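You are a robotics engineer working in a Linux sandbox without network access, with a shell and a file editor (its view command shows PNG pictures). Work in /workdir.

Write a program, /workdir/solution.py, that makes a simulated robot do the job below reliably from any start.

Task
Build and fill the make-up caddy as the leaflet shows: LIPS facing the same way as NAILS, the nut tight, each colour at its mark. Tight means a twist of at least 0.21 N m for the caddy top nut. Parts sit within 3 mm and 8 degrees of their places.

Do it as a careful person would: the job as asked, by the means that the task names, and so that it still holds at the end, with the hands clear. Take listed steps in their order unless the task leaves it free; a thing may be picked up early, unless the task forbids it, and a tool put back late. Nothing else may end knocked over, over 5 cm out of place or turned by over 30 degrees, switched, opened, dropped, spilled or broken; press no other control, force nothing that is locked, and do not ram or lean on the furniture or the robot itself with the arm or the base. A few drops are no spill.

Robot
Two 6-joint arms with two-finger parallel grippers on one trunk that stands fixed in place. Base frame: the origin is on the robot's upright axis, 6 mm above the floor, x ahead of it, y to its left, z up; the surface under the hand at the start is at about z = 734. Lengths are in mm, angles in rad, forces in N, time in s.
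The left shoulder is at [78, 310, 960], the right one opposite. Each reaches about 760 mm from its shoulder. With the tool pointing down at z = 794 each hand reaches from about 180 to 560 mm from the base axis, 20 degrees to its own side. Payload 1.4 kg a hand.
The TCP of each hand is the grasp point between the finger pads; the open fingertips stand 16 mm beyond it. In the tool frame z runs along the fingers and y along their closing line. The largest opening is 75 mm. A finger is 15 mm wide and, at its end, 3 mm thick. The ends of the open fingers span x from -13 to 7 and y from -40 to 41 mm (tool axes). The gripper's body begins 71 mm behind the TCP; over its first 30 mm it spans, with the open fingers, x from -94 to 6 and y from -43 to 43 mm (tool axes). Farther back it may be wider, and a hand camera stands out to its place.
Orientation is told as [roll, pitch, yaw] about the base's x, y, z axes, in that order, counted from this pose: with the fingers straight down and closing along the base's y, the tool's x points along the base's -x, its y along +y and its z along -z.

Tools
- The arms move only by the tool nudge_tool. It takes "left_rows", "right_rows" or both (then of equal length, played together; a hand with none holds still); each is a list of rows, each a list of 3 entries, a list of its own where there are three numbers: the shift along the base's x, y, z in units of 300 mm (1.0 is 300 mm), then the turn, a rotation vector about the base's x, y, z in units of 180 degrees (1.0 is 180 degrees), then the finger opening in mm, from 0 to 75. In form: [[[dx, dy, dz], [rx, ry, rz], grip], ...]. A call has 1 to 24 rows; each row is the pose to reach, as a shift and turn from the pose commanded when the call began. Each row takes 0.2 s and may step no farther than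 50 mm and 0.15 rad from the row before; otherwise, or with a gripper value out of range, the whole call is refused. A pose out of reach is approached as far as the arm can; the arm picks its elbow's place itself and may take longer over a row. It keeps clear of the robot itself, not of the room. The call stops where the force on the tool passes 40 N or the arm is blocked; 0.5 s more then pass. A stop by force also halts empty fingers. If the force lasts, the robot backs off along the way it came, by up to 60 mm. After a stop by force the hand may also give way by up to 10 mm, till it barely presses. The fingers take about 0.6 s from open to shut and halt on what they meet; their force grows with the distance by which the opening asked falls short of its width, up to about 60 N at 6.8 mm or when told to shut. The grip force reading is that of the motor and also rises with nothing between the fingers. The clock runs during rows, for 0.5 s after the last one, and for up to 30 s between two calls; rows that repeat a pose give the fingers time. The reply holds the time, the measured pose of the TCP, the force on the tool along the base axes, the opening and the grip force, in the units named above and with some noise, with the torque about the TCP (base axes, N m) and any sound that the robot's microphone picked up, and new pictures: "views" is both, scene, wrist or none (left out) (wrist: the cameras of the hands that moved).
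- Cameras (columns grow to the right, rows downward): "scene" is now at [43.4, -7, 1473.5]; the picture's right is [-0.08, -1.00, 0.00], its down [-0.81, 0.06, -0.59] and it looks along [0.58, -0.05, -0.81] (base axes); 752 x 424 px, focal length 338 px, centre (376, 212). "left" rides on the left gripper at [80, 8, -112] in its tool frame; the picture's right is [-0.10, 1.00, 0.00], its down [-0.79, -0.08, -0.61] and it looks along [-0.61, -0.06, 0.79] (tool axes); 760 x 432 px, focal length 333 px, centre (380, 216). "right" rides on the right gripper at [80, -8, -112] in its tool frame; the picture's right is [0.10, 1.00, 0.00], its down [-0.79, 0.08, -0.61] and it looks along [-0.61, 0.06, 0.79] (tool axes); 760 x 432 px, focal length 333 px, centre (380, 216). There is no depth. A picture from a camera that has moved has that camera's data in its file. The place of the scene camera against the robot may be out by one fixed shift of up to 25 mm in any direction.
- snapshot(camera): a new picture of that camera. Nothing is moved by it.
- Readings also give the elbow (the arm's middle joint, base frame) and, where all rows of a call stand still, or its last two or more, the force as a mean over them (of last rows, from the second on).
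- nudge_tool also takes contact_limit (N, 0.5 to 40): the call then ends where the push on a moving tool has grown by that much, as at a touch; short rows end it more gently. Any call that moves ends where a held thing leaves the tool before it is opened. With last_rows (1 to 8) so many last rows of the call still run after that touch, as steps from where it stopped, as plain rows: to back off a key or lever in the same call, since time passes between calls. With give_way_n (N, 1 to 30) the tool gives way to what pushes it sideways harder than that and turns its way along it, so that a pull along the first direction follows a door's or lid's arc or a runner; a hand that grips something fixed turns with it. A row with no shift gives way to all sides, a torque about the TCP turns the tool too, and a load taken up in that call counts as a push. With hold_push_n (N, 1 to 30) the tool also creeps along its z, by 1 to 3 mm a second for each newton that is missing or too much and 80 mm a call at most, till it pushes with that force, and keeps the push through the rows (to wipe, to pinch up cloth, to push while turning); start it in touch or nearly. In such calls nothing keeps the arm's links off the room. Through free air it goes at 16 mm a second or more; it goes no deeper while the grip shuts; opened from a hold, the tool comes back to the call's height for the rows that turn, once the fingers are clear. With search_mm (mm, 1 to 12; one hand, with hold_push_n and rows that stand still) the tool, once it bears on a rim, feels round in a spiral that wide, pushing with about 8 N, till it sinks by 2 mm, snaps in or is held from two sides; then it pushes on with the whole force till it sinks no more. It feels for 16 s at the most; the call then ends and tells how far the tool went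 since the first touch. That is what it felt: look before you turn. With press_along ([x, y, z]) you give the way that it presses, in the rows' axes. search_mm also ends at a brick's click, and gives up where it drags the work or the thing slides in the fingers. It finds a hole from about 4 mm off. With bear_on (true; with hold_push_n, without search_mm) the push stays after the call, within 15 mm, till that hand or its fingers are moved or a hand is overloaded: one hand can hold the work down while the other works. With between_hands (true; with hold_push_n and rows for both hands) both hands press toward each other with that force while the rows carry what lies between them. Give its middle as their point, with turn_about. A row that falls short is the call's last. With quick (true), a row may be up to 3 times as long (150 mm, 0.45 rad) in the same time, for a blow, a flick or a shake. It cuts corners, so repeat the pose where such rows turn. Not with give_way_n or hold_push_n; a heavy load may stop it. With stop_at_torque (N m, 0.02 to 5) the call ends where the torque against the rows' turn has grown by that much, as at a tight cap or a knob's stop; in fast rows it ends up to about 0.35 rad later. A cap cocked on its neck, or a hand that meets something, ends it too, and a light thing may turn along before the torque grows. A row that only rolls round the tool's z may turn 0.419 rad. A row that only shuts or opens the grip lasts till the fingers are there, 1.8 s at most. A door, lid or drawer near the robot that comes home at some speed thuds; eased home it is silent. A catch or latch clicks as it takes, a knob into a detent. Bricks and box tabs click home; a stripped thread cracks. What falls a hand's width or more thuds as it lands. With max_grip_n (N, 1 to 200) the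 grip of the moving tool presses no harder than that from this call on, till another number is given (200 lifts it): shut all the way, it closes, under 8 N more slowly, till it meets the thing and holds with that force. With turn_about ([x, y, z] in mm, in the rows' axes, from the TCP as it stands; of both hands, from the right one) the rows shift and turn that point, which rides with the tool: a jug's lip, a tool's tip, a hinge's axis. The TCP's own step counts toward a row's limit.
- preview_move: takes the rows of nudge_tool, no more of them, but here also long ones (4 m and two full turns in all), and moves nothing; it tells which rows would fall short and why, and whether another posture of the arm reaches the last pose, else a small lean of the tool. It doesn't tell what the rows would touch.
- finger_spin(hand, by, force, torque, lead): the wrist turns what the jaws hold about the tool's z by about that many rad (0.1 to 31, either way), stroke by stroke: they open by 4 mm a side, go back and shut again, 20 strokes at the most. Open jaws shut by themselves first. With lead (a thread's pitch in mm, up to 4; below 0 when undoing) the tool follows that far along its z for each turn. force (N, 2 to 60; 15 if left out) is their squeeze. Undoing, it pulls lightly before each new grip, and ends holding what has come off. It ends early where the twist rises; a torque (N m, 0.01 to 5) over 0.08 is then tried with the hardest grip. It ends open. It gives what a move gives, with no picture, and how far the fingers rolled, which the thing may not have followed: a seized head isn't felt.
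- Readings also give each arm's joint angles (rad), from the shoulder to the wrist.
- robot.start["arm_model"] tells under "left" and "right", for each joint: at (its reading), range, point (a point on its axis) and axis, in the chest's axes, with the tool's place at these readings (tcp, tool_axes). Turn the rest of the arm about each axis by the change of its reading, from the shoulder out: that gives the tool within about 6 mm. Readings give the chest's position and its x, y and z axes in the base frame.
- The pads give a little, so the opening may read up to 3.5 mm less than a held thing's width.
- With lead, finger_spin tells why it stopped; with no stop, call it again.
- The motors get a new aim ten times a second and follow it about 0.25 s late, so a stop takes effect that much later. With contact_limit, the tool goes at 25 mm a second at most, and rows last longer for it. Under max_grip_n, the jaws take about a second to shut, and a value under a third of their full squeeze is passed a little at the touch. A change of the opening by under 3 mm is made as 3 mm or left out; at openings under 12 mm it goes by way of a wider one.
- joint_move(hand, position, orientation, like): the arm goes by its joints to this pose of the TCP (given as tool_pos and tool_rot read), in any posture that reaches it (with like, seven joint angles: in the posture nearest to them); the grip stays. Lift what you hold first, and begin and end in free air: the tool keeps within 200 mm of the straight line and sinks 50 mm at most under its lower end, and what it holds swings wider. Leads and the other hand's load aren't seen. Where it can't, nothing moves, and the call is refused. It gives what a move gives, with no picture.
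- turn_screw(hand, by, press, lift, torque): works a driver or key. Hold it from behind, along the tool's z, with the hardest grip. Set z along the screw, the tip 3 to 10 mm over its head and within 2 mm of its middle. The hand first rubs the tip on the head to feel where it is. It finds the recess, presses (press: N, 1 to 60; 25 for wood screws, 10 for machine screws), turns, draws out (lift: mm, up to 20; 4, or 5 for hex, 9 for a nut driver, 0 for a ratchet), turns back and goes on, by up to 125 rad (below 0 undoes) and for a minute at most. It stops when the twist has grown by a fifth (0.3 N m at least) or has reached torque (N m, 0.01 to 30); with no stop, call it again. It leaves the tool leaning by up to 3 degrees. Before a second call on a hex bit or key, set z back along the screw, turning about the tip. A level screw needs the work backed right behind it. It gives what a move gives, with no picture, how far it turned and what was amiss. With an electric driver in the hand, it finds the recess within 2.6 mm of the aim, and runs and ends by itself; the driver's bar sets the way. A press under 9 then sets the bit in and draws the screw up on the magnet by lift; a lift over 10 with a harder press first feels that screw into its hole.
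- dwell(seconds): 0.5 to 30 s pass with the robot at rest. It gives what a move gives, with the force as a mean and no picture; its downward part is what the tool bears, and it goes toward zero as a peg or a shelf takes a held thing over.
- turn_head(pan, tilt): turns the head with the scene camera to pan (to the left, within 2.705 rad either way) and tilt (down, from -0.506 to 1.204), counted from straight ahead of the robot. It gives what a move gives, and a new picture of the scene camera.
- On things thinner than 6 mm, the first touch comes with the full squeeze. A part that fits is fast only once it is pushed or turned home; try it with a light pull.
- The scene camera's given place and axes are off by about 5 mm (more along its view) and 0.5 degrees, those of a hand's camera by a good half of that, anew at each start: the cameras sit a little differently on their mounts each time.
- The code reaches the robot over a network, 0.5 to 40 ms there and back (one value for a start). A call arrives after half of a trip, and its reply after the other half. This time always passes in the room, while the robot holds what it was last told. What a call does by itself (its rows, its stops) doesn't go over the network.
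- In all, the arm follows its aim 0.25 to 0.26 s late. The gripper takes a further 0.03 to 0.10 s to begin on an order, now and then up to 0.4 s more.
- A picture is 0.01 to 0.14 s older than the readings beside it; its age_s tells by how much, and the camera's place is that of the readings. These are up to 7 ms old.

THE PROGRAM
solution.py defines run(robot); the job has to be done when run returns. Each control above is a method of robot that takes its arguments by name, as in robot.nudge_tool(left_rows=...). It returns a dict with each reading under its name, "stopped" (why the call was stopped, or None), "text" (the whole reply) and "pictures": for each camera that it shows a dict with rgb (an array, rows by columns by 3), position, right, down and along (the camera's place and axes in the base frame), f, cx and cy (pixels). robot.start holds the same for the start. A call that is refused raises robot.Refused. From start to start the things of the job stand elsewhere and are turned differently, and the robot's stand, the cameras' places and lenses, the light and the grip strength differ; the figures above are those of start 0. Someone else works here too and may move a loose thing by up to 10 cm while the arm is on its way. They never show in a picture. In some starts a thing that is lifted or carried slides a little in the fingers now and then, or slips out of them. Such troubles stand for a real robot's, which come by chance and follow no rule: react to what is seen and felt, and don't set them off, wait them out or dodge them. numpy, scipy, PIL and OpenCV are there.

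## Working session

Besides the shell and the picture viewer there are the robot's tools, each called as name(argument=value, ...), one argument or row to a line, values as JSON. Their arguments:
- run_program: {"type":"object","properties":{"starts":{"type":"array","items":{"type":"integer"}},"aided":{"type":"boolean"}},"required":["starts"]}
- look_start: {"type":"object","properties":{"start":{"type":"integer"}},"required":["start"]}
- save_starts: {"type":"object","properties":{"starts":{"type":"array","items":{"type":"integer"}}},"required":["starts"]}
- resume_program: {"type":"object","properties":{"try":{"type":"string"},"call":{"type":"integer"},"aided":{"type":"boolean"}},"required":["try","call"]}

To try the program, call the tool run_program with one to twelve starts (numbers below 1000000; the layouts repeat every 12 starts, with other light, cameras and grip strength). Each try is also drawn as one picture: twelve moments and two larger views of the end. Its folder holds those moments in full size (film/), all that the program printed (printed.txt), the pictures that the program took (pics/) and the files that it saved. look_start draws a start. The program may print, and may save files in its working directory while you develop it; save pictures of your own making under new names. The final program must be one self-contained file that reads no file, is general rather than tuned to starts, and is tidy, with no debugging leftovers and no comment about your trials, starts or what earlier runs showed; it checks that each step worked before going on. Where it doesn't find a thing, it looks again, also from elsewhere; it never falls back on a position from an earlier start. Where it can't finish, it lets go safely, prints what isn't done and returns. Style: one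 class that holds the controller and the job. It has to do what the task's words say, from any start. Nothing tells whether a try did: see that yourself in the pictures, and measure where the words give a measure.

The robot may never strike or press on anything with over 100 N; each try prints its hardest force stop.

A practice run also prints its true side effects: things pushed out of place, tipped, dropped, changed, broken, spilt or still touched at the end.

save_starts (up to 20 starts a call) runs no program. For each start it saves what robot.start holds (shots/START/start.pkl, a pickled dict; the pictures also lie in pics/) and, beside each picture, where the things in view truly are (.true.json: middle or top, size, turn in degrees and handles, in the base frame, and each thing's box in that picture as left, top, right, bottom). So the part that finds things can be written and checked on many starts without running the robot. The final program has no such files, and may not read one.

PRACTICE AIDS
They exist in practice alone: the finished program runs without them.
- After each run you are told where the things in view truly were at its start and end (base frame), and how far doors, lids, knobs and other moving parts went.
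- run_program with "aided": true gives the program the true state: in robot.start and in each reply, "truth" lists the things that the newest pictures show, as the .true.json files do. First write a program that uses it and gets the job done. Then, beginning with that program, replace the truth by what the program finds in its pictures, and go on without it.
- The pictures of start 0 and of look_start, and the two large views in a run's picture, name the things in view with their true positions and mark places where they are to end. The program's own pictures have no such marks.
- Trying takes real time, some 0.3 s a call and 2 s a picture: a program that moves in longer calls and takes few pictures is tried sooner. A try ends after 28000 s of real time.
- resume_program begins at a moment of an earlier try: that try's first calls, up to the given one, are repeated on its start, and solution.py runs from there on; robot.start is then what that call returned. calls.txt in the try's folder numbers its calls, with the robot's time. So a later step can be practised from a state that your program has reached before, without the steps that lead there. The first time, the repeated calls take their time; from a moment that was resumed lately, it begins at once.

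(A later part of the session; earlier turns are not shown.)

```bash
cd /workdir/dev/src; cat p4.py
```

```text
# ---------------------------------------------------------------- room to move

ROBOT_BOXES = np.array([[-100, 0, 875, 275, 430, 35], [-100, 0, 1200, 220, 200, 350]], float)
TABLE_BOX = np.array([[500, 0, -500, 2000, 2000, 500]], float)


def gather_boxes(groups):
    """Joins groups (pose, boxes [centre, half size] in its frame) for box_distance."""
    axes, centres, halves = [], [], []
    for pose, boxes in groups:
        axes += [pose[:3, :3]] * len(boxes)
        centres.append(boxes[:, :3] + pose[:3, 3] @ pose[:3, :3])
        halves.append(boxes[:, 3:])
    return np.array(axes), np.vstack(centres), np.vstack(halves)


def box_distance(boxes, pose, balls, enough=40.0):
    """The least distance between boxes and balls in the frame of pose; below 0 they overlap."""
    axes, centres, halves = boxes
    points = apply(pose, balls[:, :3])
    middle = points.mean(0)
    extent = (norm(points - middle, axis=1) + balls[:, 3]).max()
    near = (np.abs(middle @ axes - centres) - halves).max(1) < extent + enough
    if not near.any():
        return enough
    out = np.abs(axes[near].transpose(0, 2, 1) @ points.T - centres[near, :, None]) - halves[near, :, None]
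    distance = norm(np.maximum(out, 0), axis=1) + np.minimum(out.max(1), 0) - balls[:, 3]
    return min(enough, float(distance.min()))


def fences(tray, side):
    """Boxes that stand for whatever is behind a tray and on its outer side."""
    axes = shift(*tray[:3, 3]) @ turn(Z, wrap(yaw_of(tray), QUARTER))
    return axes, np.array([[310, 0, 150, 100, 300, 150], [0, 250 * side, 58, 135, 100, 58]], float)


def shape_balls(shape):
    return np.c_[shape.coarse.points, shape.coarse.bevel]


class CaddyBuilder:
    """Holds what is known of the room and the robot, drives the arms and does the job."""

    def __init__(self, robot):
        self.robot = robot
        self.frames, self.covariance = [], np.zeros((0, 0))
        self.table = self.add_frame("table", None, shift(z=738), [0, 0, 10, 0, 0, 0])
        self.scene = self.add_frame("scene", None, IDENTITY, np.zeros(6))
        self.arms = [self.add_arm(name) for name in SIDES]
        self.things = []
        self.base, = self.add_things("base", base_shape(), ["wood"])
        self.trays = self.add_things("tray", tray_shape(), ["tray"] * 2)
        self.tier, = self.add_things("tier", tier_shape(), ["wood"])
        self.dividers = self.add_things("divider", divider_shape(), ["wood"] * 4)
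        self.nut, = self.add_things("nut", nut_shape(), ["brass"])
        self.lipsticks = self.add_things("lipstick", lipstick_shape(), LIPSTICK_POCKETS)
        self.varnishes = self.add_things("varnish", varnish_shape(), VARNISH_POCKETS)

    # ------------------------------------------------------------ the estimate

    def add_frame(self, name, parent, pose, sigma, **more):
        """A pose against a parent frame, whose error is a part of the filter's state."""
        count = len(self.covariance)
        self.covariance = block_diag(self.covariance, spread(sigma)) if count else spread(sigma)
        self.frames.append(Record(index=slice(count, count + 6), name=name, parent=parent, pose=pose,
                                  arm=None, **more))
        return self.frames[-1]

    def add_arm(self, name):
        side, start = SIDES[name], self.robot.start
        q, count = read_joints(start, name), len(self.covariance)
        self.covariance = block_diag(self.covariance, spread(JOINT_ERROR))
        arm = Record(index=slice(count, count + 6), name=name, side=side, q=q, command=q, offsets=np.zeros(6),
                     droop=np.zeros(6), gap=start[name + "_finger_gap"], opening=75.0, held=None,
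                     busy=True, rest=side * max(0.0, -q[0]))
        arm.shoulder = self.add_frame("shoulder", None, shoulder_pose(side) @ turn(Y, -0.013),
                                      [9, 3, 2, 0.002, 0.006, 0.001])
        arm.tool = self.add_frame("tool", arm.shoulder, IDENTITY, np.zeros(6))
        arm.tool.arm = arm
        mount = inverse(shoulder_pose(side) @ arm_chain(side, q)[0]) @ camera_pose(start["pictures"][name])
        arm.camera = self.add_frame(name, arm.tool, mount, [2, 2, 3, 0.003, 0.003, 0.003])
        return arm

    def add_things(self, kind, shape, colours):
        things = [self.add_frame(f"{colour} {kind}" if len(set(colours)) > 1 else kind, self.table, IDENTITY,
                                 np.zeros(6), kind=kind, shape=shape, colour=colour, fit=None, found=False,
                                 known=False, sightings=0, area=None, fallen=False, tints=[])
                  for colour in colours]
        self.things += things
        return things

    def true_joints(self, arm):
        return arm.q + arm.offsets + arm_sag(arm.side, arm.q) + JOINT_PLAY * np.tanh((arm.q - arm.command) / 0.003)

    def pose(self, frame):
        """Where a frame is thought to be, in the robot's base frame."""
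        if frame is None:
            return IDENTITY
        link = arm_chain(frame.arm.side, self.true_joints(frame.arm))[0] if frame.arm else IDENTITY
        return self.pose(frame.parent) @ link @ frame.pose

    def place_of(self, frame):
        return self.pose(frame)[:3, 3]

    def relative(self, origin, frame):
        return inverse(self.pose(origin)) @ self.pose(frame)

    def sensitivity(self, origin, frame):
        """How the state's errors move a frame against another, as a twist in its own axes."""
        slope = np.zeros((6, len(self.covariance)))
        for link, sign in ((frame, 1), (origin, -1)):
            while link is not None:
                slope[:, link.index] += sign * adjoint(self.pose(link))
                if link.arm:
                    jacobian = arm_jacobian(link.arm.side, self.true_joints(link.arm))
                    slope[:, link.arm.index] += sign * adjoint(self.pose(link.parent)) @ jacobian
                link = link.parent
        return adjoint(inverse(self.pose(frame))) @ slope

    def put(self, frame, parent, pose, covariance):
        """Starts a frame's estimate afresh at a pose in the base frame."""
        frame.parent, frame.pose = parent, inverse(self.pose(parent)) @ pose
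        self.forget(frame, covariance)

    def forget(self, part, covariance):
        self.covariance[part.index] = self.covariance[:, part.index] = 0
        self.loosen(part, covariance)

    def loosen(self, part, covariance):
        self.covariance[part.index, part.index] += covariance

    def read(self, reply, moved=None):
        for arm in self.arms:
            if arm.name + "_joint angles" in reply:
                q = read_joints(reply, arm.name)
                travel = np.abs(q - arm.q).max()
                arm.q, arm.gap = q, reply[arm.name + "_finger_gap"]
                if travel > 0.004 or arm is moved:
                    self.loosen(arm, travel * spread(JOINT_ERROR / 25))
                    self.loosen(arm.shoulder, travel * spread([0.3, 0.3, 0.3, 0, 0, 0]))
                    arm.tool.pose = IDENTITY
                    root = adjoint(inverse(arm_chain(arm.side, q)[0])) @ arm_jacobian(arm.side, q) * JOINT_WOBBLE
                    self.forget(arm.tool, root @ root.T + spread([0.25] * 3 + [0.001] * 3))

    # ------------------------------------------------------------ looking

    def blockers(self, view, without):
        into = inverse(self.pose(view.camera))
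        return [(into @ self.pose(thing), thing.shape) for thing in self.things
                if thing.found and thing is not without]

    def measure(self, view, frame, shape, colour, blockers, start=None):
        """Fits a frame's shape where it is expected, and corrects the estimate by a good fit."""
        slope = self.sensitivity(view.camera, frame)
        prior = slope @ self.covariance @ slope.T + spread([0.1] * 3 + [0.15 / shape.size] * 3, shift(*shape.centre))
        expected = self.relative(view.camera, frame)
        if start is None:
            fit = fit_shape(view, shape, colour, expected, prior, blockers)
        else:
            fit = refine(view, shape, colour, expected, prior, start, blockers)
        if fit and fit.quality > GOOD_FIT:
            stiffness = np.linalg.inv(prior)
            gain = self.covariance @ slope.T @ stiffness
            self.covariance -= gain @ (prior - np.linalg.inv(stiffness + fit.information)) @ gain.T
            self.covariance = (self.covariance + self.covariance.T) / 2
            step = gain @ fit.twist
            for part in self.frames:
                part.pose = part.pose @ from_twist(step[part.index])
            for arm in self.arms:
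                arm.offsets = arm.offsets + step[arm.index]
        return fit

    def sees(self, view, thing, start=None):
        """Measures a thing in a view and tells whether it is there."""
        blockers = self.blockers(view, thing)
        thing.fit = self.measure(view, thing, thing.shape, thing.colour, blockers, start)
        if not self.in_sight(thing):
            return False
        thing.sightings += thing.fit.quality > SURE_FIT and thing.fit.share > 0.4
        index, weight = visible_skin(view, thing.shape, thing.fit.pose, blockers)
        sides = view.soft[index][(weight > 0.1) & (np.abs(thing.shape.skin[:, 5]) < 0.5)]
        if len(sides) > 2:
            thing.tints.append(np.median(sides, axis=0) / view.white)
        return True

    @staticmethod
    def in_sight(thing):
        return bool(thing.fit and thing.fit.quality > GOOD_FIT)

    def picture(self, arm=None):
        camera = arm.camera if arm else self.scene
        picture = self.robot.snapshot(camera=camera.name)["pictures"][camera.name]
        view = make_view(picture)
        view.camera = camera
        if arm:
            cover_hand(view, inverse(camera.pose), arm.gap)
        for other in [self.other(arm)] if arm else self.arms:
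            cover_balls(view, inverse(self.pose(camera)), self.arm_balls(other))
        return view

    def support(self, thing, points):
        """The height over the table of what a thing would rest on at these points."""
        height = np.zeros(len(points))
        floor = RAIL_TOP if thing is self.tier else TRAY_FLOOR
        for below, top in [(tray, floor) for tray in self.trays] + [(self.base, BASE_TOP)]:
            if below.found and thing.kind not in ("base", "tray"):
                local = apply(inverse(self.pose(below)), points)
                height[(np.abs(local[:, :2]) < below.shape.boxes[:, 3:5].max(0)).all(1)] = top
        return height

    def candidates(self, view, thing, rest, near, radius, depth):
        """Poses of a thing, resting as in rest, that put its middle on a pixel of its colour."""
        shape, camera, table = thing.shape, self.pose(view.camera), self.place_of(self.table)[Z]
        rows, columns = np.nonzero(colour_map(view, thing.colour) > 0.6)
        rays = pixel_rays(view, rows, columns) @ camera[:3, :3].T
        centre = apply(rest, shape.centre)
        cell, places = shape.size / 16, []
        for height in {0.0, RAIL_TOP if thing is self.tier else TRAY_FLOOR, BASE_TOP}:
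            distance = (table + height + centre[Z] - camera[Z, 3]) / np.minimum(rays[:, Z], -1e-3)
            points = camera[:3, 3] + rays * distance[:, None]
            points = points[(distance < depth[rows, columns]) & (norm(points[:, :2] - near[:2], axis=1) < radius)
                            & (self.support(thing, points) == height)]
            places.append(level(np.unique(np.rint(points[:, :2] / cell), axis=0) * cell, table + height))
        period = 2 * math.pi / (shape.turns if rest[Z, Z] > 0.9 else 1)
        turns = [turn(Z, yaw) @ shift(*-centre[:2]) @ rest for yaw in np.arange(0, period - 0.01, 10 * DEG)]
        places = np.vstack(places)
        poses = np.tile(turns, (len(places), 1, 1))
        poses[:, :3, 3] += places.repeat(len(turns), 0)
        return poses

    def hunt(self, view, thing, bar=SURE_FIT):
        """Searches a view for a thing within its area, and takes it into the estimate."""
        shape, camera, (near, radius) = thing.shape, self.pose(view.camera), thing.area
        rests = [IDENTITY]
        into, blockers = inverse(camera), self.blockers(view, thing)
        depth = depth_map(view, blockers)
        others = self.obstacles(without=[thing] + self.trays)
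        twins = [apply(self.pose(twin), shape.centre) for twin in self.things
                 if twin.found and twin.kind == thing.kind and twin is not thing]
        rise, lean = {"tier": (10, 0.15), "base": (8, 0.015), "tray": (3, 0.015)}.get(thing.kind, (2, 0.025))
        scale = max(2.0, shape.size * view.f / norm(near - camera[:3, 3]) / 28)
        fits = []
        for rest in rests:
            poses = self.candidates(view, thing, rest, near, radius, depth)
            if len(poses):
                poses = poses[np.argsort(-rate_poses(view, shape, thing.colour, into @ poses, scale, depth))[:1500]]
            for _ in range(8 if thing.kind in ("tray", "tier") else 5):
                if not len(poses):
                    break
                pose = poses[0]
                poses = poses[(norm(poses[:, :3, 3] - pose[:3, 3], axis=1) > shape.size / 8)
                              | (poses[:, :3, X] @ pose[:3, X] < 0.9)]
                axes = inverse(pose) @ shift(*apply(pose, shape.centre))
                prior = spread([shape.size / 25 + rise / 2] * 2 + [rise, lean, lean, 0.1], axes)
                fit = fit_shape(view, shape, thing.colour, into @ pose, prior, blockers, depth)
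                if (fit and fit.share > 0.3 and box_distance(others, camera @ fit.pose, shape_balls(shape)) > -3 * rise
                        and all(norm(apply(camera @ fit.pose, shape.centre) - twin) > shape.size / 5 for twin in twins)):
                    fits.append((fit.quality + 0.2 * fit.share, fit, pose, prior))
        if not fits:
            return False
        _, fit, pose, prior = max(fits, key=lambda entry: entry[0])
        thing.fit = fit
        if shape.spots:
            facing = max((turn(Z, 2 * math.pi * k / shape.turns) for k in range(shape.turns)),
                         key=lambda spin: spot_match(view, shape, fit.pose @ spin))
            pose = pose @ facing
            fit = refine(view, shape, thing.colour, into @ pose, prior, fit.pose @ facing, blockers)
        if not fit or fit.quality < bar or (shape.spots and spot_match(view, shape, fit.pose) < 1):
            return False
        axes = inverse(pose) @ shift(*apply(pose, shape.centre))
        rise, lean = {"tier": (rise, lean), "tray": (6, 0.03)}.get(thing.kind, (0.4, 0.6 / shape.size))
        self.put(thing, self.table, pose, spread([60, 60, rise, lean, lean, 0.5], axes))
        thing.sightings, thing.tints = 0, []
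        thing.found = thing.known = self.sees(view, thing, fit.pose)
        return thing.found

    def observe(self, view):
        """Measures all that a hand's camera shows, and searches the view for what is missing."""
        arm, shown = view.camera.parent.arm, []
        for thing in self.things:
            thing.fit = None
            if thing.found and thing.kind != "tray":
                line = outline(view, thing.shape, self.relative(view.camera, thing), self.blockers(view, thing))
                if line.share > 0.3 or line.length > 250:
                    shown.append((line.length, thing))
        shown = [thing for _, thing in sorted(shown, key=lambda entry: -entry[0])]
        missed = [thing for thing in shown if not self.sees(view, thing)]
        if missed and all(thing in missed for thing in shown if thing is not arm.held):
            self.loosen(arm.tool, 9 * self.covariance[arm.tool.index, arm.tool.index])
        for thing in missed:
            if thing.fit and thing.fit.share > 0.5 and thing.parent is self.table:
                self.loosen(thing, spread([2, 2, 0.2, 0.005, 0.005, 3 / thing.shape.size]))
            if not self.sees(view, thing) and thing.parent is self.table and thing.fit and thing.fit.share > 0.5:
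                if thing.sightings < 2:
                    thing.found = thing.known = False
                elif thing.fit.quality < 0.4:
                    thing.found, thing.area = False, (self.place_of(thing), 170)
        for bar in (0.82, SURE_FIT):
            for thing in self.things:
                if thing.area and not thing.found and (bar > SURE_FIT or (thing.fit and thing.fit.quality > GOOD_FIT)):
                    self.hunt(view, thing, bar)

    def look(self, arm):
        self.observe(self.picture(arm))

    def calibrate_camera(self, arm):
        """Finds the hand camera's true place on the hand from the outline of the fingers."""
        for gap in (75, 30, 52):
            self.grip(arm, gap)
            view = self.picture(arm)
            view.covered[3:-3, 3:-3] = 0
            self.measure(view, arm.tool, finger_shape(arm.gap, arm.camera.pose[Y, 3]), None, [])

    # ------------------------------------------------------------ moving

    def solve(self, arm, pose, margin=0.03):
        """The command that brings the tool truly to a pose, or None."""
        q = arm_joints(arm.side, inverse(arm.shoulder.pose) @ pose)
        if q is None:
            return None
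        q = q - arm.offsets + arm.droop
        if (q < JOINT_RANGE[0] + margin).any() or (q > JOINT_RANGE[1] - margin).any():
            return None
        return q - arm_sag(arm.side, q)

    def tool_at(self, arm, command):
        q = command - arm.droop
        return arm.shoulder.pose @ arm_chain(arm.side, q + arm.offsets + arm_sag(arm.side, q))[0]

    def leaned(self, arm, pose, pivot=None, margin=0.1, most=70):
        """The pose, tipped about pivot toward or away from the shoulder till it is in reach, or None."""
        pivot = pose[:3, 3] if pivot is None else pivot
        axes = shift(*pivot) @ turn(Z, self.heading(arm, pivot))
        local = inverse(axes) @ pose
        for angle in sorted(np.arange(-min(most, 30), most + 1, 1.5), key=abs):
            tipped = axes @ turn(Y, -angle * DEG) @ local
            if self.solve(arm, tipped, margin) is not None:
                return tipped
        return None

    def play(self, arm, commands, **options):
        """Plays one row for each joint command. Tells whether all of them ran."""
        for first in range(0, len(commands), 24):
            batch, start = commands[first:first + 24], arm_chain(arm.side, arm.command)[0]
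            poses = [arm_chain(arm.side, q)[0] for q in batch]
            rows = [[((pose[:3, 3] - start[:3, 3]) / 300).tolist(),
                     (to_twist(pose @ inverse(start))[3:] / math.pi).tolist(), arm.opening] for pose in poses]
            reply = self.robot.nudge_tool(**{arm.name + "_rows": rows}, **options)
            arm.command = batch[-1]
            self.read(reply, arm)
            if reply["stopped"] or any("out of reach" in key for key in reply):
                arm.command = arm.q
                return False
        return True

    def ramp(self, arm, start, end, step):
        """Joint commands from start to end, at most step mm (or as many fifths of a degree) apart."""
        count = 1
        while True:
            commands = np.linspace(start, end, count + 1)
            poses = [arm_chain(arm.side, q)[0] for q in commands]
            twists = np.array([to_twist(inverse(a) @ b) for a, b in zip(poses, poses[1:])])
            worst = max(norm(twists[:, :3], axis=1).max(), 300 * norm(twists[:, 3:], axis=1).max()) / step
            if worst <= 1:
                return list(commands[1:])
            count = max(count + 1, int(count * worst))

    def grip(self, arm, opening):
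        arm.opening = float(opening)
        self.play(arm, [arm.command] * 3)

    def obstacles(self, arm=None, without=(), extra=()):
        """Boxes round all that is known; for an arm, round the other arm too."""
        groups = [(IDENTITY, ROBOT_BOXES), (self.pose(self.table), TABLE_BOX), *extra]
        for thing in self.things:
            if thing.known and not thing.parent.arm and thing not in without:
                groups.append((self.pose(thing), thing.shape.boxes))
                if thing.kind == "tray":
                    groups.append(fences(self.pose(thing), 1 if thing is self.trays[0] else -1))
        if arm:
            balls = self.arm_balls(self.other(arm))
            groups.append((IDENTITY, np.c_[balls, balls[:, 3], balls[:, 3]]))
        return gather_boxes(groups)

    def other(self, arm):
        return self.arms[arm is self.arms[0]]

    def arm_balls(self, arm):
        """A whole arm, roughly, as balls in the base frame."""
        tool, joints, _ = arm_chain(arm.side, self.true_joints(arm))
        hand = np.array([[0, 0, -10, 42], [-42, 0, -75, 62], [-44, 0, -130, 48], [75, 0, -125, 36]])
        links = np.vstack([np.linspace(a, b, 6) for a, b in zip(joints[1:3], joints[2:4])] + [joints[4]])
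        points = apply(arm.shoulder.pose, np.vstack([apply(tool, hand[:, :3]), links]))
        return np.c_[points, np.r_[hand[:, 3], np.full(len(links), 48)]]

    def load_balls(self, arm):
        balls = hand_balls(arm.side, round(max(arm.gap, arm.opening)))
        if arm.held:
            load = shape_balls(arm.held.shape)
            balls = np.vstack([balls, np.c_[apply(arm.held.pose, load[:, :3]), load[:, 3]]])
        return balls

    def travel(self, arm, pose, step=40.0):
        """Goes to a pose by the lowest way that keeps clear of everything."""
        boxes, balls = self.obstacles(arm), self.load_balls(arm)
        start, goal = self.tool_at(arm, arm.command), self.solve(arm, pose, 0.01)
        if goal is None:
            raise RuntimeError("a place is out of reach")
        ends = [(end[:3, 3], box_distance(boxes, end, balls) - 2) for end in (start, pose)]
        low, best = min(start[Z, 3], pose[Z, 3]), None
        for height in low + np.array([0, 40, 80, 120, 160, 210, 270]):
            vias = [self.leaned(arm, shift(z=height - end[Z, 3]) @ end) for end in (start, pose)
                    if height > end[Z, 3] + 5]
            corners = [arm.command] + [self.solve(arm, via) for via in vias if via is not None] + [goal]
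            lack = 0.0
            for a, b in zip(corners, corners[1:]):
                for q in self.ramp(arm, a, b, 20):
                    at = self.tool_at(arm, q)
                    wanted = min([25.0] + [room + 0.1 * norm(at[:2, 3] - place[:2]) for place, room in ends])
                    lack = max(lack, wanted - box_distance(boxes, at, balls))
            if best is None or lack < best[0] - 1:
                best = lack, corners
            if lack < 1:
                break
        commands = []
        for a, b in zip(best[1], best[1][1:]):
            commands += self.ramp(arm, a, b, step) + [b]
        return self.play(arm, commands)

    def heading(self, arm, point):
        x, y, _ = point - arm.shoulder.pose[:3, 3]
        return math.atan2(y, x)

    def park(self, arm, heading=None):
        """Folds an arm up. It stays over the work area, since nothing is known of the room beside it."""
        heading = arm.rest if heading is None else heading
        place = apply(shoulder_pose(arm.side) @ turn(Z, heading), np.array([205, 0, 50]))
        self.travel(arm, self.leaned(arm, pointing(place, heading)))

    def engage(self, arm):
        """Clears the work area of the other arm."""
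        if self.other(arm).busy:
            self.park(self.other(arm))
        arm.busy, self.other(arm).busy = True, False

    def point_at(self, arm, point, distance, yaw=0.0, tilt=0.0):
        """Points the hand at a point from a distance (yaw counts from the arm's heading), if it can."""
        pose = pointing(point, self.heading(arm, point) + yaw, tilt) @ shift(z=-distance)
        pose = self.leaned(arm, pose, point)
        if pose is not None and box_distance(self.obstacles(arm), pose, self.load_balls(arm)) > 25:
            return self.travel(arm, pose)
        return False
```

```bash
cd /workdir/dev/src; cat p5.py p6.py p9.py wrap.py ../x1.py
```

```text
    # ------------------------------------------------------------ finding

    def survey_table(self):
        """Finds the base and the trays with the scene camera, clearing its view as far as needed."""
        large = [self.base] + self.trays
        for thing in large:
            thing.area = np.array([500.0, 0, 740]), 700
        for pan, tilt, inward in ((0, 1.0, None), (-0.3, 0.95, -1), (0.3, 0.95, 1), (0, 0.8, None)):
            for arm in self.arms:
                self.park(arm, -45 * DEG * inward if arm.side == inward else None)
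            picture = self.robot.turn_head(pan=pan, tilt=tilt)["pictures"]["scene"]
            self.put(self.scene, None, camera_pose(picture), spread([12, 12, 14, 0.01, 0.01, 0.01]))
            view = self.picture()
            for thing in sorted(large, key=lambda thing: not thing.found):
                if not (thing.found and self.sees(view, thing)):
                    self.hunt(view, thing, 0.74)
            self.trays.sort(key=lambda tray: -self.place_of(tray)[Y])
            if all(thing.found for thing in large):
                return
        raise RuntimeError("the base or a tray was not found")

    def search(self, arm, things, first=0):
        """Looks round the things' area till each was seen from two sides."""
        views = [(-40, 0, 200, 0), (-20, 0, 160, 40), (-20, 0, 160, -40), (50, 0, 160, 25), (50, 0, 160, -25),
                 (-120, 0, 220, 0), (0, 80, 200, 70), (0, -80, 200, -70), (90, 60, 200, 0), (90, -60, 200, 0),
                 (-60, 0, 120, 85), (-60, 0, 120, -85)]
        self.engage(arm)
        self.grip(arm, 75)
        for x, y, distance, yaw in views:
            wanted = [thing for thing in things if not thing.found or thing.sightings < 2]
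            if not wanted:
                break
            point = np.r_[wanted[0].area[0][:2] + [x, y], self.place_of(self.table)[Z] + 30]
            if self.point_at(arm, point, distance, yaw * DEG, 5 * DEG):
                self.look(arm)
        return all(thing.found for thing in things)

    def calibrate_arm(self, arm):
        """Learns an arm's errors from looking at the base from several sides."""
        middle = self.place_of(self.base) + BASE_TOP * UP
        self.engage(arm)
        self.point_at(arm, middle, 260)
        self.calibrate_camera(arm)
        good = 0
        for distance, yaw in ((260, 0), (210, 50), (210, -50), (300, 25), (300, -25), (350, 0)):
            if good < 3 and self.point_at(arm, middle, distance, yaw * DEG):
                good += self.sees(self.picture(arm), self.base)
        if not good:
            raise RuntimeError(f"the {arm.name} hand's camera does not find the base")

    def name_lipsticks(self):
        """Gives each lipstick the colour that suits it best beside the others."""
        tints = np.float32([[np.median(thing.tints or [np.ones(3)], axis=0) for thing in self.lipsticks]])
        seen, typical = cv2.cvtColor(tints, cv2.COLOR_RGB2HSV)[0][:, None], np.array(list(LIPSTICK_TINTS.values()))
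        cost = (np.abs(wrap(seen[..., 0] - typical[:, 0], 360)) / 8 + np.abs(seen[..., 1] - typical[:, 1]) / 0.12
                + np.abs(np.log(seen[..., 2] / typical[:, 2])) / 0.35)
        for thing, column in zip(self.lipsticks, linear_sum_assignment(cost)[1]):
            thing.colour = list(LIPSTICK_TINTS)[column]
            thing.name = f"{thing.colour} lipstick"

    def survey(self):
        self.survey_table()
        loads = [self.dividers + [self.tier, self.nut], self.lipsticks + self.varnishes]
        for arm, tray in zip(self.arms, self.trays):
            arm.rest = arm.side * max(arm.side * arm.rest, arm.side * self.heading(arm, self.place_of(tray)))
        for arm, tray, things in list(zip(self.arms, self.trays, loads))[::-1]:
            self.calibrate_arm(arm)
            for thing in things:
                thing.area = self.place_of(tray), 230
            if not self.search(arm, things):
                raise RuntimeError("not found: " + ", ".join(thing.name for thing in things if not thing.found))
        self.name_lipsticks()

    # ------------------------------------------------------------ planning

    def effort(self, arm, pose, boxes, opening):
        """What speaks against a tool pose: joints near their ends, and little room round the hand."""
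        q = None if pose is None else self.solve(arm, pose)
        if q is None:
            return math.inf
        room = box_distance(boxes, pose, hand_balls(arm.side, round(opening)), 14)
        strain = np.maximum(0, 1 - np.minimum(q - JOINT_RANGE[0], JOINT_RANGE[1] - q) / 0.4)
        return 3 * strain @ strain + ((14 - room) / 6) ** 2 if room > 1.5 else math.inf

    def grasp_pose(self, arm, thing, grasp, margin=0.1):
        """The tool's pose for a grasp, and the lean that it takes to reach it."""
        exact = self.pose(thing) @ grasp.pose
        pose = self.leaned(arm, exact, margin=margin, most=9 if thing.kind in ("divider", "tier") else 0)
        return pose, 0.0 if pose is None else norm(to_twist(inverse(exact) @ pose)[3:])

    def picks(self, thing):
        """The ways to pick a thing up where it is, as (cost, arm, grasp), the best first."""
        boxes, ways = self.obstacles(without=[thing]), []
        own = gather_boxes([(IDENTITY, thing.shape.boxes)])
        for arm in self.arms:
            if norm(self.place_of(thing)[:2] - arm.shoulder.pose[:2, 3]) < 730:
                body = hand_balls(arm.side, 50)
                for grasp in grasps(thing.kind):
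                    pose, lean = self.grasp_pose(arm, thing, grasp)
                    cost = grasp.cost + lean / (2 * DEG) + self.effort(arm, pose, boxes, grasp.opening)
                    if cost < math.inf and box_distance(own, grasp.pose, body[body[:, 3] > 0]) > 5:
                        ways.append((cost, arm, grasp))
        return sorted(ways, key=lambda way: way[0])

    def plan(self, picks, goals, boxes):
        """The cheapest pick that can also be set down at one of the goals."""
        best = Record(cost=math.inf)
        for cost, arm, grasp in picks:
            if cost >= best.cost:
                break
            for number, goal in enumerate(goals):
                total = cost + self.effort(arm, goal @ grasp.pose, boxes, grasp.width + 8)
                if total < best.cost and self.solve(arm, shift(z=35) @ goal @ grasp.pose, 0.1) is not None:
                    best = Record(cost=total, arm=arm, grasp=grasp, goal=number)
        return best

    def list_steps(self):
        """The leaflet's steps. Seats are the equally good poses of a part on its holder."""
        def step(thing, holder, seat):
            seats = [seat @ turn(Z, 2 * math.pi * k / thing.shape.turns) for k in range(thing.shape.turns)]
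            return Record(thing=thing, holder=holder, seats=[seat] if thing is self.tier else seats)

        named = {thing.name: thing for thing in self.things}
        self.dividers.sort(key=lambda thing: self.place_of(thing)[X])
        return ([step(thing, self.base, turn(Z, k * QUARTER) @ shift(50, 0, SLOT_FLOOR))
                 for k, thing in enumerate(self.dividers)]
                + [step(named[colour + " varnish"], self.base, shift(*at, VARNISH_FLOOR))
                   for colour, at in VARNISH_POCKETS.items()]
                + [step(self.tier, self.base, shift(z=TIER_SEAT)), step(self.nut, self.base, shift(z=NUT_SEAT))]
                + [step(named[colour + " lipstick"], self.tier, shift(*at, LIPSTICK_FLOOR))
                   for colour, at in LIPSTICK_POCKETS.items()])

    def work_place(self):
        """A free place with room to turn the base, near both shoulders, and the route there if it is elsewhere."""
        boxes = self.obstacles(without=[thing for thing in self.things if self.on_base(thing)])
        disc = np.c_[level(ring(141, corners=48), 12), np.zeros(48)]
        left, right = (arm.shoulder.pose[:2, 3] for arm in self.arms)

        def cost(place, margin=11.0):
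            room = box_distance(boxes, self.pose(self.table) @ shift(*place), disc)
            return (max(norm(place - left) + 40, norm(place - right)) + 1.2 * max(0, 345 - place[X])
                    + 2 * max(0, 300 - place[X]) + 100 * max(0.0, margin - room))

        here = self.place_of(self.base)[:2]
        for place in sorted(np.array(list(product(range(270, 500, 10), range(-300, 301, 10)))), key=cost):
            if cost(here, 2.0) < cost(place) + 35:
                break
            route = self.drag_route(place)
            if route is not None:
                return place, route
        return here, None

    def on_base(self, thing):
        return thing is not None and (thing is self.base or self.on_base(thing.parent))

    def best_base_pose(self, place, steps):
        """The base's pose at a place that suits these steps best."""
        now, picks, options = self.pose(self.base), [self.picks(step.thing) for step in steps], []
        riders = [thing for thing in self.things if self.on_base(thing)]
        for angle in np.arange(-180, 180, 15) * DEG:
            pose = shift(*place, now[Z, 3]) @ turn(Z, yaw_of(now) + angle)
            groups = [(pose @ self.relative(self.base, thing), thing.shape.boxes) for thing in riders]
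            moved, costs = list(riders), []
            for step, ways in zip(steps, picks):
                holder = pose @ shift(z=TIER_SEAT if step.holder is self.tier else 0)
                moved.append(step.thing)
                boxes = self.obstacles(without=moved, extra=groups)
                costs.append(min(self.plan(ways, [holder @ seat for seat in step.seats], boxes).cost, 25))
                groups.append((holder @ step.seats[0], step.thing.shape.boxes))
            options.append((sum(costs) + 0.7 * abs(angle), pose, costs, [w[0][0] if w else 99 for w in picks]))
        self.dbg = min(options, key=lambda option: option[0])
        return min(options, key=lambda option: option[0])[1]

    # ------------------------------------------------------------ fine moves

    def commands_for(self, arm, poses):
        commands = [None if pose is None else self.solve(arm, pose, 0.0) for pose in poses]
        if any(q is None for q in commands):
            raise RuntimeError("a place is out of reach")
        return commands

    def push(self, arm, point, force, torque=(0, 0, 0)):
        """What must be added to the command for the tool to bear on a point with a force."""
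        wrench = adjoint(arm.shoulder.pose).T @ np.r_[force, np.cross(point, force) + 1000 * np.array(torque)]
        return wrench @ arm_jacobian(arm.side, self.true_joints(arm)) / 1000 / JOINT_STIFFNESS

    def glide(self, arm, poses, step=6.0):
        """Moves slowly through poses, leading each joint by its friction."""
        path = [arm.q + arm.droop]
        for q in self.commands_for(arm, poses):
            path += self.ramp(arm, path[-1], q, step)
        lead = JOINT_FRICTION * np.tanh((path[-1] - path[0]) / 0.005)
        commands = self.ramp(arm, arm.command, path[1] + lead, 20) + [q + lead for q in path[2:] + path[-1:] * 2]
        return self.play(arm, commands + path[-1:])

    def shake(self, arm, command, strength=2.2, rows=16):
        """Comes to rest on a command with a fading shake, which frees the joints of their friction."""
        swings = [strength * (1 - i / rows) * (-1) ** (i // 2) for i in range(rows + 1)]
        commands = [command + swing * JOINT_FRICTION * [1, 1, -1, 1, 1, 1] for swing in swings]
        return self.play(arm, self.ramp(arm, arm.command, commands[0], 25) + commands[1:])

    def settle(self, arm, pose, tolerance, tries=3):
        """Brings the tool to a nearby pose as exactly as the readings tell."""
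        for _ in range(tries):
            miss = to_twist(inverse(pose) @ self.pose(arm.tool))
            if norm(miss * [1, 1, 1, 60, 60, 60]) < tolerance:
                return
            self.shake(arm, *self.commands_for(arm, [pose]))
            arm.droop = np.clip(0.3 * arm.droop + 0.7 * (arm.command - arm.q), -0.05, 0.05)

    def column(self, arm, pose, heights):
        """Poses straight over a pose, leaned where the reach requires it."""
        return [self.leaned(arm, shift(z=height) @ pose, margin=0.03) for height in heights]

    def rise(self, arm, height):
        return self.glide(arm, self.column(arm, self.pose(arm.tool), np.linspace(0, height, 6)[1:]), 9)

    def relax(self, arm):
        """Commands the arm to where it is, so that it bears on nothing."""
        self.play(arm, self.ramp(arm, arm.command, arm.q, 8))

    # ------------------------------------------------------------ taking and letting go

    def top_of(self, thing):
        return apply(self.pose(thing), thing.shape.coarse.points)[:, Z].max()

    def headroom(self, arm, pose, thing):
        """How far the tool must rise from a pose for the fingers to be over a thing."""
        return self.top_of(thing) + 14 - apply(pose, hand_balls(arm.side, 40)[:48, :3])[:, Z].min()

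    def nearest_arm(self, point):
        return min(self.arms, key=lambda arm: norm(point - arm.shoulder.pose[:3, 3]))

    def has_moved(self, thing, before, limit):
        points = thing.shape.coarse.points if thing is not self.nut else thing.shape.centre[None]
        return not thing.found or norm(apply(self.pose(thing), points) - apply(before, points), axis=1).max() > limit

    def take(self, arm, thing, grasp):
        """Goes over a thing, looks again, lowers the hand and grips. Tells whether it is held."""
        self.engage(arm)
        self.grip(arm, grasp.opening)
        before, (pose, _) = self.pose(thing), self.grasp_pose(arm, thing, grasp)
        height = self.headroom(arm, pose, thing)
        self.travel(arm, *self.column(arm, pose, [height + 10]))
        for heights, tolerance in (([height], 1.5), (np.linspace(height, 0, 6)[1:], 2.5)):
            self.look(arm)
            pose, _ = self.grasp_pose(arm, thing, grasp, 0.0)
            if pose is None or self.has_moved(thing, before, 10):
                return False
            poses = self.column(arm, pose, heights)
            self.glide(arm, poses)
            self.settle(arm, poses[-1], tolerance)
        self.look(arm)
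        if self.has_moved(thing, before, 12):
            self.rise(arm, height)
            return False
        self.grip(arm, 0)
        arm.held = thing
        self.put(thing, arm.tool, self.pose(arm.tool) @ inverse(grasp.pose),
                 spread([2.5, 0.6, 2.5, 0.03, 0.05, 0.03], grasp.pose))
        if abs(arm.gap - grasp.width + 1) > 3.2:
            self.release(arm, self.table, before, grasp.opening, 5)
            return False
        return True

    def release(self, arm, holder, pose, opening, doubt):
        """Lets go of the held thing, which is then near pose on holder, and lifts the hand clear."""
        thing, arm.held = arm.held, None
        self.relax(arm)
        self.grip(arm, opening)
        arm.droop = np.zeros(6)
        self.put(thing, holder, pose, spread([doubt, doubt, 0.5, 0.003, 0.003, 2 * doubt / thing.shape.size]))
        self.rise(arm, self.headroom(arm, self.pose(arm.tool), thing))

    # ------------------------------------------------------------ the base

    def drag_route(self, place):
        """Places along which the base can slide to place past the trays, or None."""
        pose = self.pose(self.base)
        boxes = self.obstacles(without=[thing for thing in self.things if self.on_base(thing)])
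        rim = shape_balls(self.base.shape)[self.base.shape.coarse.points[:, Z] < 3] + [0, 0, 10, 0]
        start, routes = pose[:2, 3], []
        for via in [start + (place - start) / 2] + [start + r * way for r in (50, 100, 150) for way in ring(1, corners=24)]:
            route = np.vstack([np.linspace(a, b, 2 + int(norm(b - a) / 22))[1:] for a, b in ((start, via), (via, place))])
            room = [box_distance(boxes, shift(*point - start) @ pose, rim, 12) for point in route]
            if min(room) > min(5.0, box_distance(boxes, pose, rim) - 1):
                routes.append((norm(via - start) + norm(place - via) + sum((12 - r) ** 2 for r in room), route))
        return min(routes, key=lambda route: route[0])[1] if routes else None

    def slide_base(self, poses):
        """Slides the base by its post through poses. Tells whether it could be taken for that."""
        riders = [thing for thing in self.things if self.on_base(thing)]
        way = self.plan(self.picks(self.base), poses[-1:], self.obstacles(without=riders))
        if way.cost == math.inf or not self.take(way.arm, self.base, way.grasp):
            return False
        arm, lead = way.arm, np.zeros(3)
        hold = inverse(poses[0]) @ self.pose(arm.tool)
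        for goal in poses[1:] + poses[-1:]:
            aim = self.leaned(arm, shift(*lead[:2]) @ goal @ turn(Z, lead[2]) @ hold, margin=0.0, most=3)
            if aim is None or not self.play(arm, self.ramp(arm, arm.command, self.solve(arm, aim, 0.0), 7)):
                break
            now = self.pose(arm.tool) @ inverse(hold)
            lead += 0.7 * np.r_[goal[:2, 3] - now[:2, 3], wrap(yaw_of(goal) - yaw_of(now))]
            lead = np.clip(lead, [-18, -18, -0.12], [18, 18, 0.12])
        now = self.pose(arm.tool) @ inverse(hold)
        post = apply(now, np.array([0, 0, hold[Z, 3]]))
        self.release(arm, self.table, shift(*post[:2], self.place_of(self.table)[Z]) @ turn(Z, yaw_of(now)), 45, 5)
        self.base.area = post, 170
        self.point_at(arm, self.place_of(self.base), 190)
        self.look(arm)
        return True

    def bring_base(self, steps):
        """Slides the base within reach of both hands, and turns it to suit the steps."""
        for _ in range(8):
            self.locate(self.base)
            pose = self.pose(self.base)
            place, route = self.work_place()
            if route is not None:
                self.slide_base([pose] + [shift(*point - pose[:2, 3]) @ pose for point in route])
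                continue
            angle = wrap(yaw_of(self.best_base_pose(pose[:2, 3], steps)) - yaw_of(pose))
            if abs(angle) < 5 * DEG:
                return
            angle /= math.ceil(abs(angle) / (100 * DEG))
            self.slide_base([pose @ turn(Z, part) for part in np.linspace(0, angle, 2 + int(abs(angle) / 0.25))])

    def locate(self, thing):
        if not thing.found and not self.search(self.nearest_arm(thing.area[0]), [thing]):
            raise RuntimeError(f"the {thing.name} was not found again")

    def run(self):
        self.survey()


def run(robot):
    CaddyBuilder(robot).run()


# ======== development wrapper
import pickle, time, traceback, copy
np.set_printoptions(precision=1, suppress=True, linewidth=200)
OUT = open('out.txt', 'w', buffering=1)
class Tap:
    def __init__(s, robot):
        s._r = robot; s.start = robot.start; s.Refused = robot.Refused; s.n = 0; s.log = []; s.t = 0; s.truth = robot.start.get('truth'); s.last = robot.start
    def __getattr__(s, name):
        def f(**k):
            s.n += 1
            r = getattr(s._r, name)(**k); s.t = r.get('t', s.t)
            if r.get('pictures'): s.truth = r.get('truth'); s.pic = list(r['pictures'].values())[0]
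            else: s.last = r
            s.log.append((s.n, name, k, {a: b for a, b in r.items() if a not in ('pictures',)}))
            odd = {a: b for a, b in r.items() if b and not (a.startswith(('left_', 'right_', 'chest', 'head', 'stops so', 'stopped in')) or 'joints allow' in a or a in ('text', 't', 'pictures', 'truth'))}
            if odd: print(f'!! {s.n} {name}', str(odd)[:300], file=OUT)
            return r
        return f
class Dev(CaddyBuilder):
    def __init__(s, robot):
        s.events = []; super().__init__(Tap(robot)); s.t0 = time.process_time()
    def state(s):
        sh = {id(t.shape): t.kind for t in s.things}
        return copy.deepcopy({k: v for k, v in s.__dict__.items() if k not in ('robot', 'events')}, sh)
    def say(s, *a):
        print(f'[{s.robot.n} t{s.robot.t:.0f}]', *a, file=OUT)
    def picture(s, arm=None):
        v = super().picture(arm); v.n = s.robot.n
        s.events.append(('pic', v.n, v.camera.name, {k: x for k, x in s.robot.pic.items() if k != 'rgb'}, s.state(), s.robot.truth))
        return v
    def measure(s, view, frame, shape, colour, blockers, start=None):
        e = s.relative(view.camera, frame); f = super().measure(view, frame, shape, colour, blockers, start)
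        l = outline(view, shape, f.pose if f else e, blockers)
        s.events.append(('fit', view.n, frame.name, f and f.quality, l.pixels.astype(np.float32)))
        if f:
            d = to_twist(inverse(e @ shift(*shape.centre)) @ f.pose @ shift(*shape.centre))
            s.say(f'  . {view.camera.name[0]} {frame.name:16s} q{f.quality:.2f} e{f.edges:.2f} p{f.paint:.2f} sh{f.share:.2f} s{f.surprise:.1f} d{norm(d[:3]):.1f} r{norm(d[3:]) / DEG:.1f}', '' if f.quality > GOOD_FIT else 'BAD')
        return f
    def hunt(s, view, thing, *a, **k):
        thing.fit = None; r = super().hunt(view, thing, *a, **k); thing.fit and s.say('hunt', thing.name, r, thing.fit and round(thing.fit.quality, 2), s.show(thing) if r else ''); return r
    def err(s, arm, pose):
        P = s.pose(arm.tool); return f'{P[:3, 3] - pose[:3, 3]} {to_twist(P @ inverse(pose))[3:] / DEG}'
    def glide(s, arm, poses, *a, **k):
        r = super().glide(arm, poses, *a, **k); s.say('  glide', s.err(arm, poses[-1])); return r
    def shake(s, arm, command, *a, **k):
        P = s.tool_at(arm, command); r = super().shake(arm, command, *a, **k); s.say('  shake', s.err(arm, P), (arm.command - arm.q) * 1e3); return r
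    def take(s, arm, thing, grasp):
        s.say('TAKE', thing.name, arm.name, s.show(thing), 'tilt', round(180 - tilt_of(grasp.pose) / DEG), grasp.pose[:3, 3]); r = super().take(arm, thing, grasp); s.say('TOOK', r, arm.gap, arm.q); return r
    def show(s, t):
        P = s.pose(t); return f'{P[:3, 3]} yaw {yaw_of(P) / DEG:.1f} tilt {tilt_of(P) / DEG:.1f}'
def run(robot):
    d = Dev(robot)
    try: d.run()
    except Exception: print(traceback.format_exc())
    finally:
        d.events.append(('end', d.robot.n, d.state())); d.say('cpu', round(time.process_time() - d.t0))
        pickle.dump((d.events, d.robot.log), open('log.pkl', 'wb'))

def xrun(s):
    s.survey(); steps = s.list_steps(); s.bring_base(steps); s.say('BASE', s.show(s.base))
    for st in steps[:8]:
        t = st.thing; s.locate(t)
        way = s.plan(s.picks(t), [s.pose(st.holder) @ x for x in st.seats], s.obstacles(without=[t]))
        arm = way.arm; seat = st.seats[way.goal]
        if not s.take(arm, t, way.grasp): continue
        s.look(arm); s.rise(arm, 30); s.loosen(t, spread([1, .2, 1, .01, .03, .01], way.grasp.pose)); s.look(arm)
        mouth = BASE_TOP - seat[Z, 3]
        aim = lambda h: s.pose(st.holder) @ shift(z=h) @ seat @ inverse(t.pose)
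        def rep(tag):
            s.loosen(t, spread([.5, .1, .5, .005, .02, .01], way.grasp.pose)); s.look(arm); e = to_twist(inverse(seat) @ s.relative(st.holder, t)); s.say(tag, e[:3], e[3:] / DEG, 'inhand', to_twist(t.pose @ way.grasp.pose) * [1, 1, 1, 57, 57, 57]); return e
        s.travel(arm, aim(mouth + 25)); rep('ABOVE')
        s.glide(arm, [aim(mouth + 7)]); s.settle(arm, aim(mouth + 7), .1, 1); rep('NEAR')
        s.settle(arm, aim(mouth + 7), .1, 1); rep('NEAR')
        s.glide(arm, [aim(mouth - 4)], 2); e = rep('TOUCH')
        for i in range(2):
            if e[Z] > mouth - 2: s.shake(arm, arm.command, 2.5, 20); e = rep('SHAKEN')
        if e[Z] < mouth - 2:
            s.glide(arm, [aim(-8)], 3); s.shake(arm, arm.command, 2, 12); e = rep('DOWN')
        s.release(arm, st.holder, s.pose(t), way.grasp.width + 10, 2); s.loosen(t, spread([0, 0, 2, .03, .03, 0])); s.look(arm)
        e = to_twist(inverse(seat) @ s.relative(st.holder, t)); s.say('END', e[:3], e[3:] / DEG)
Dev.run = xrun
```

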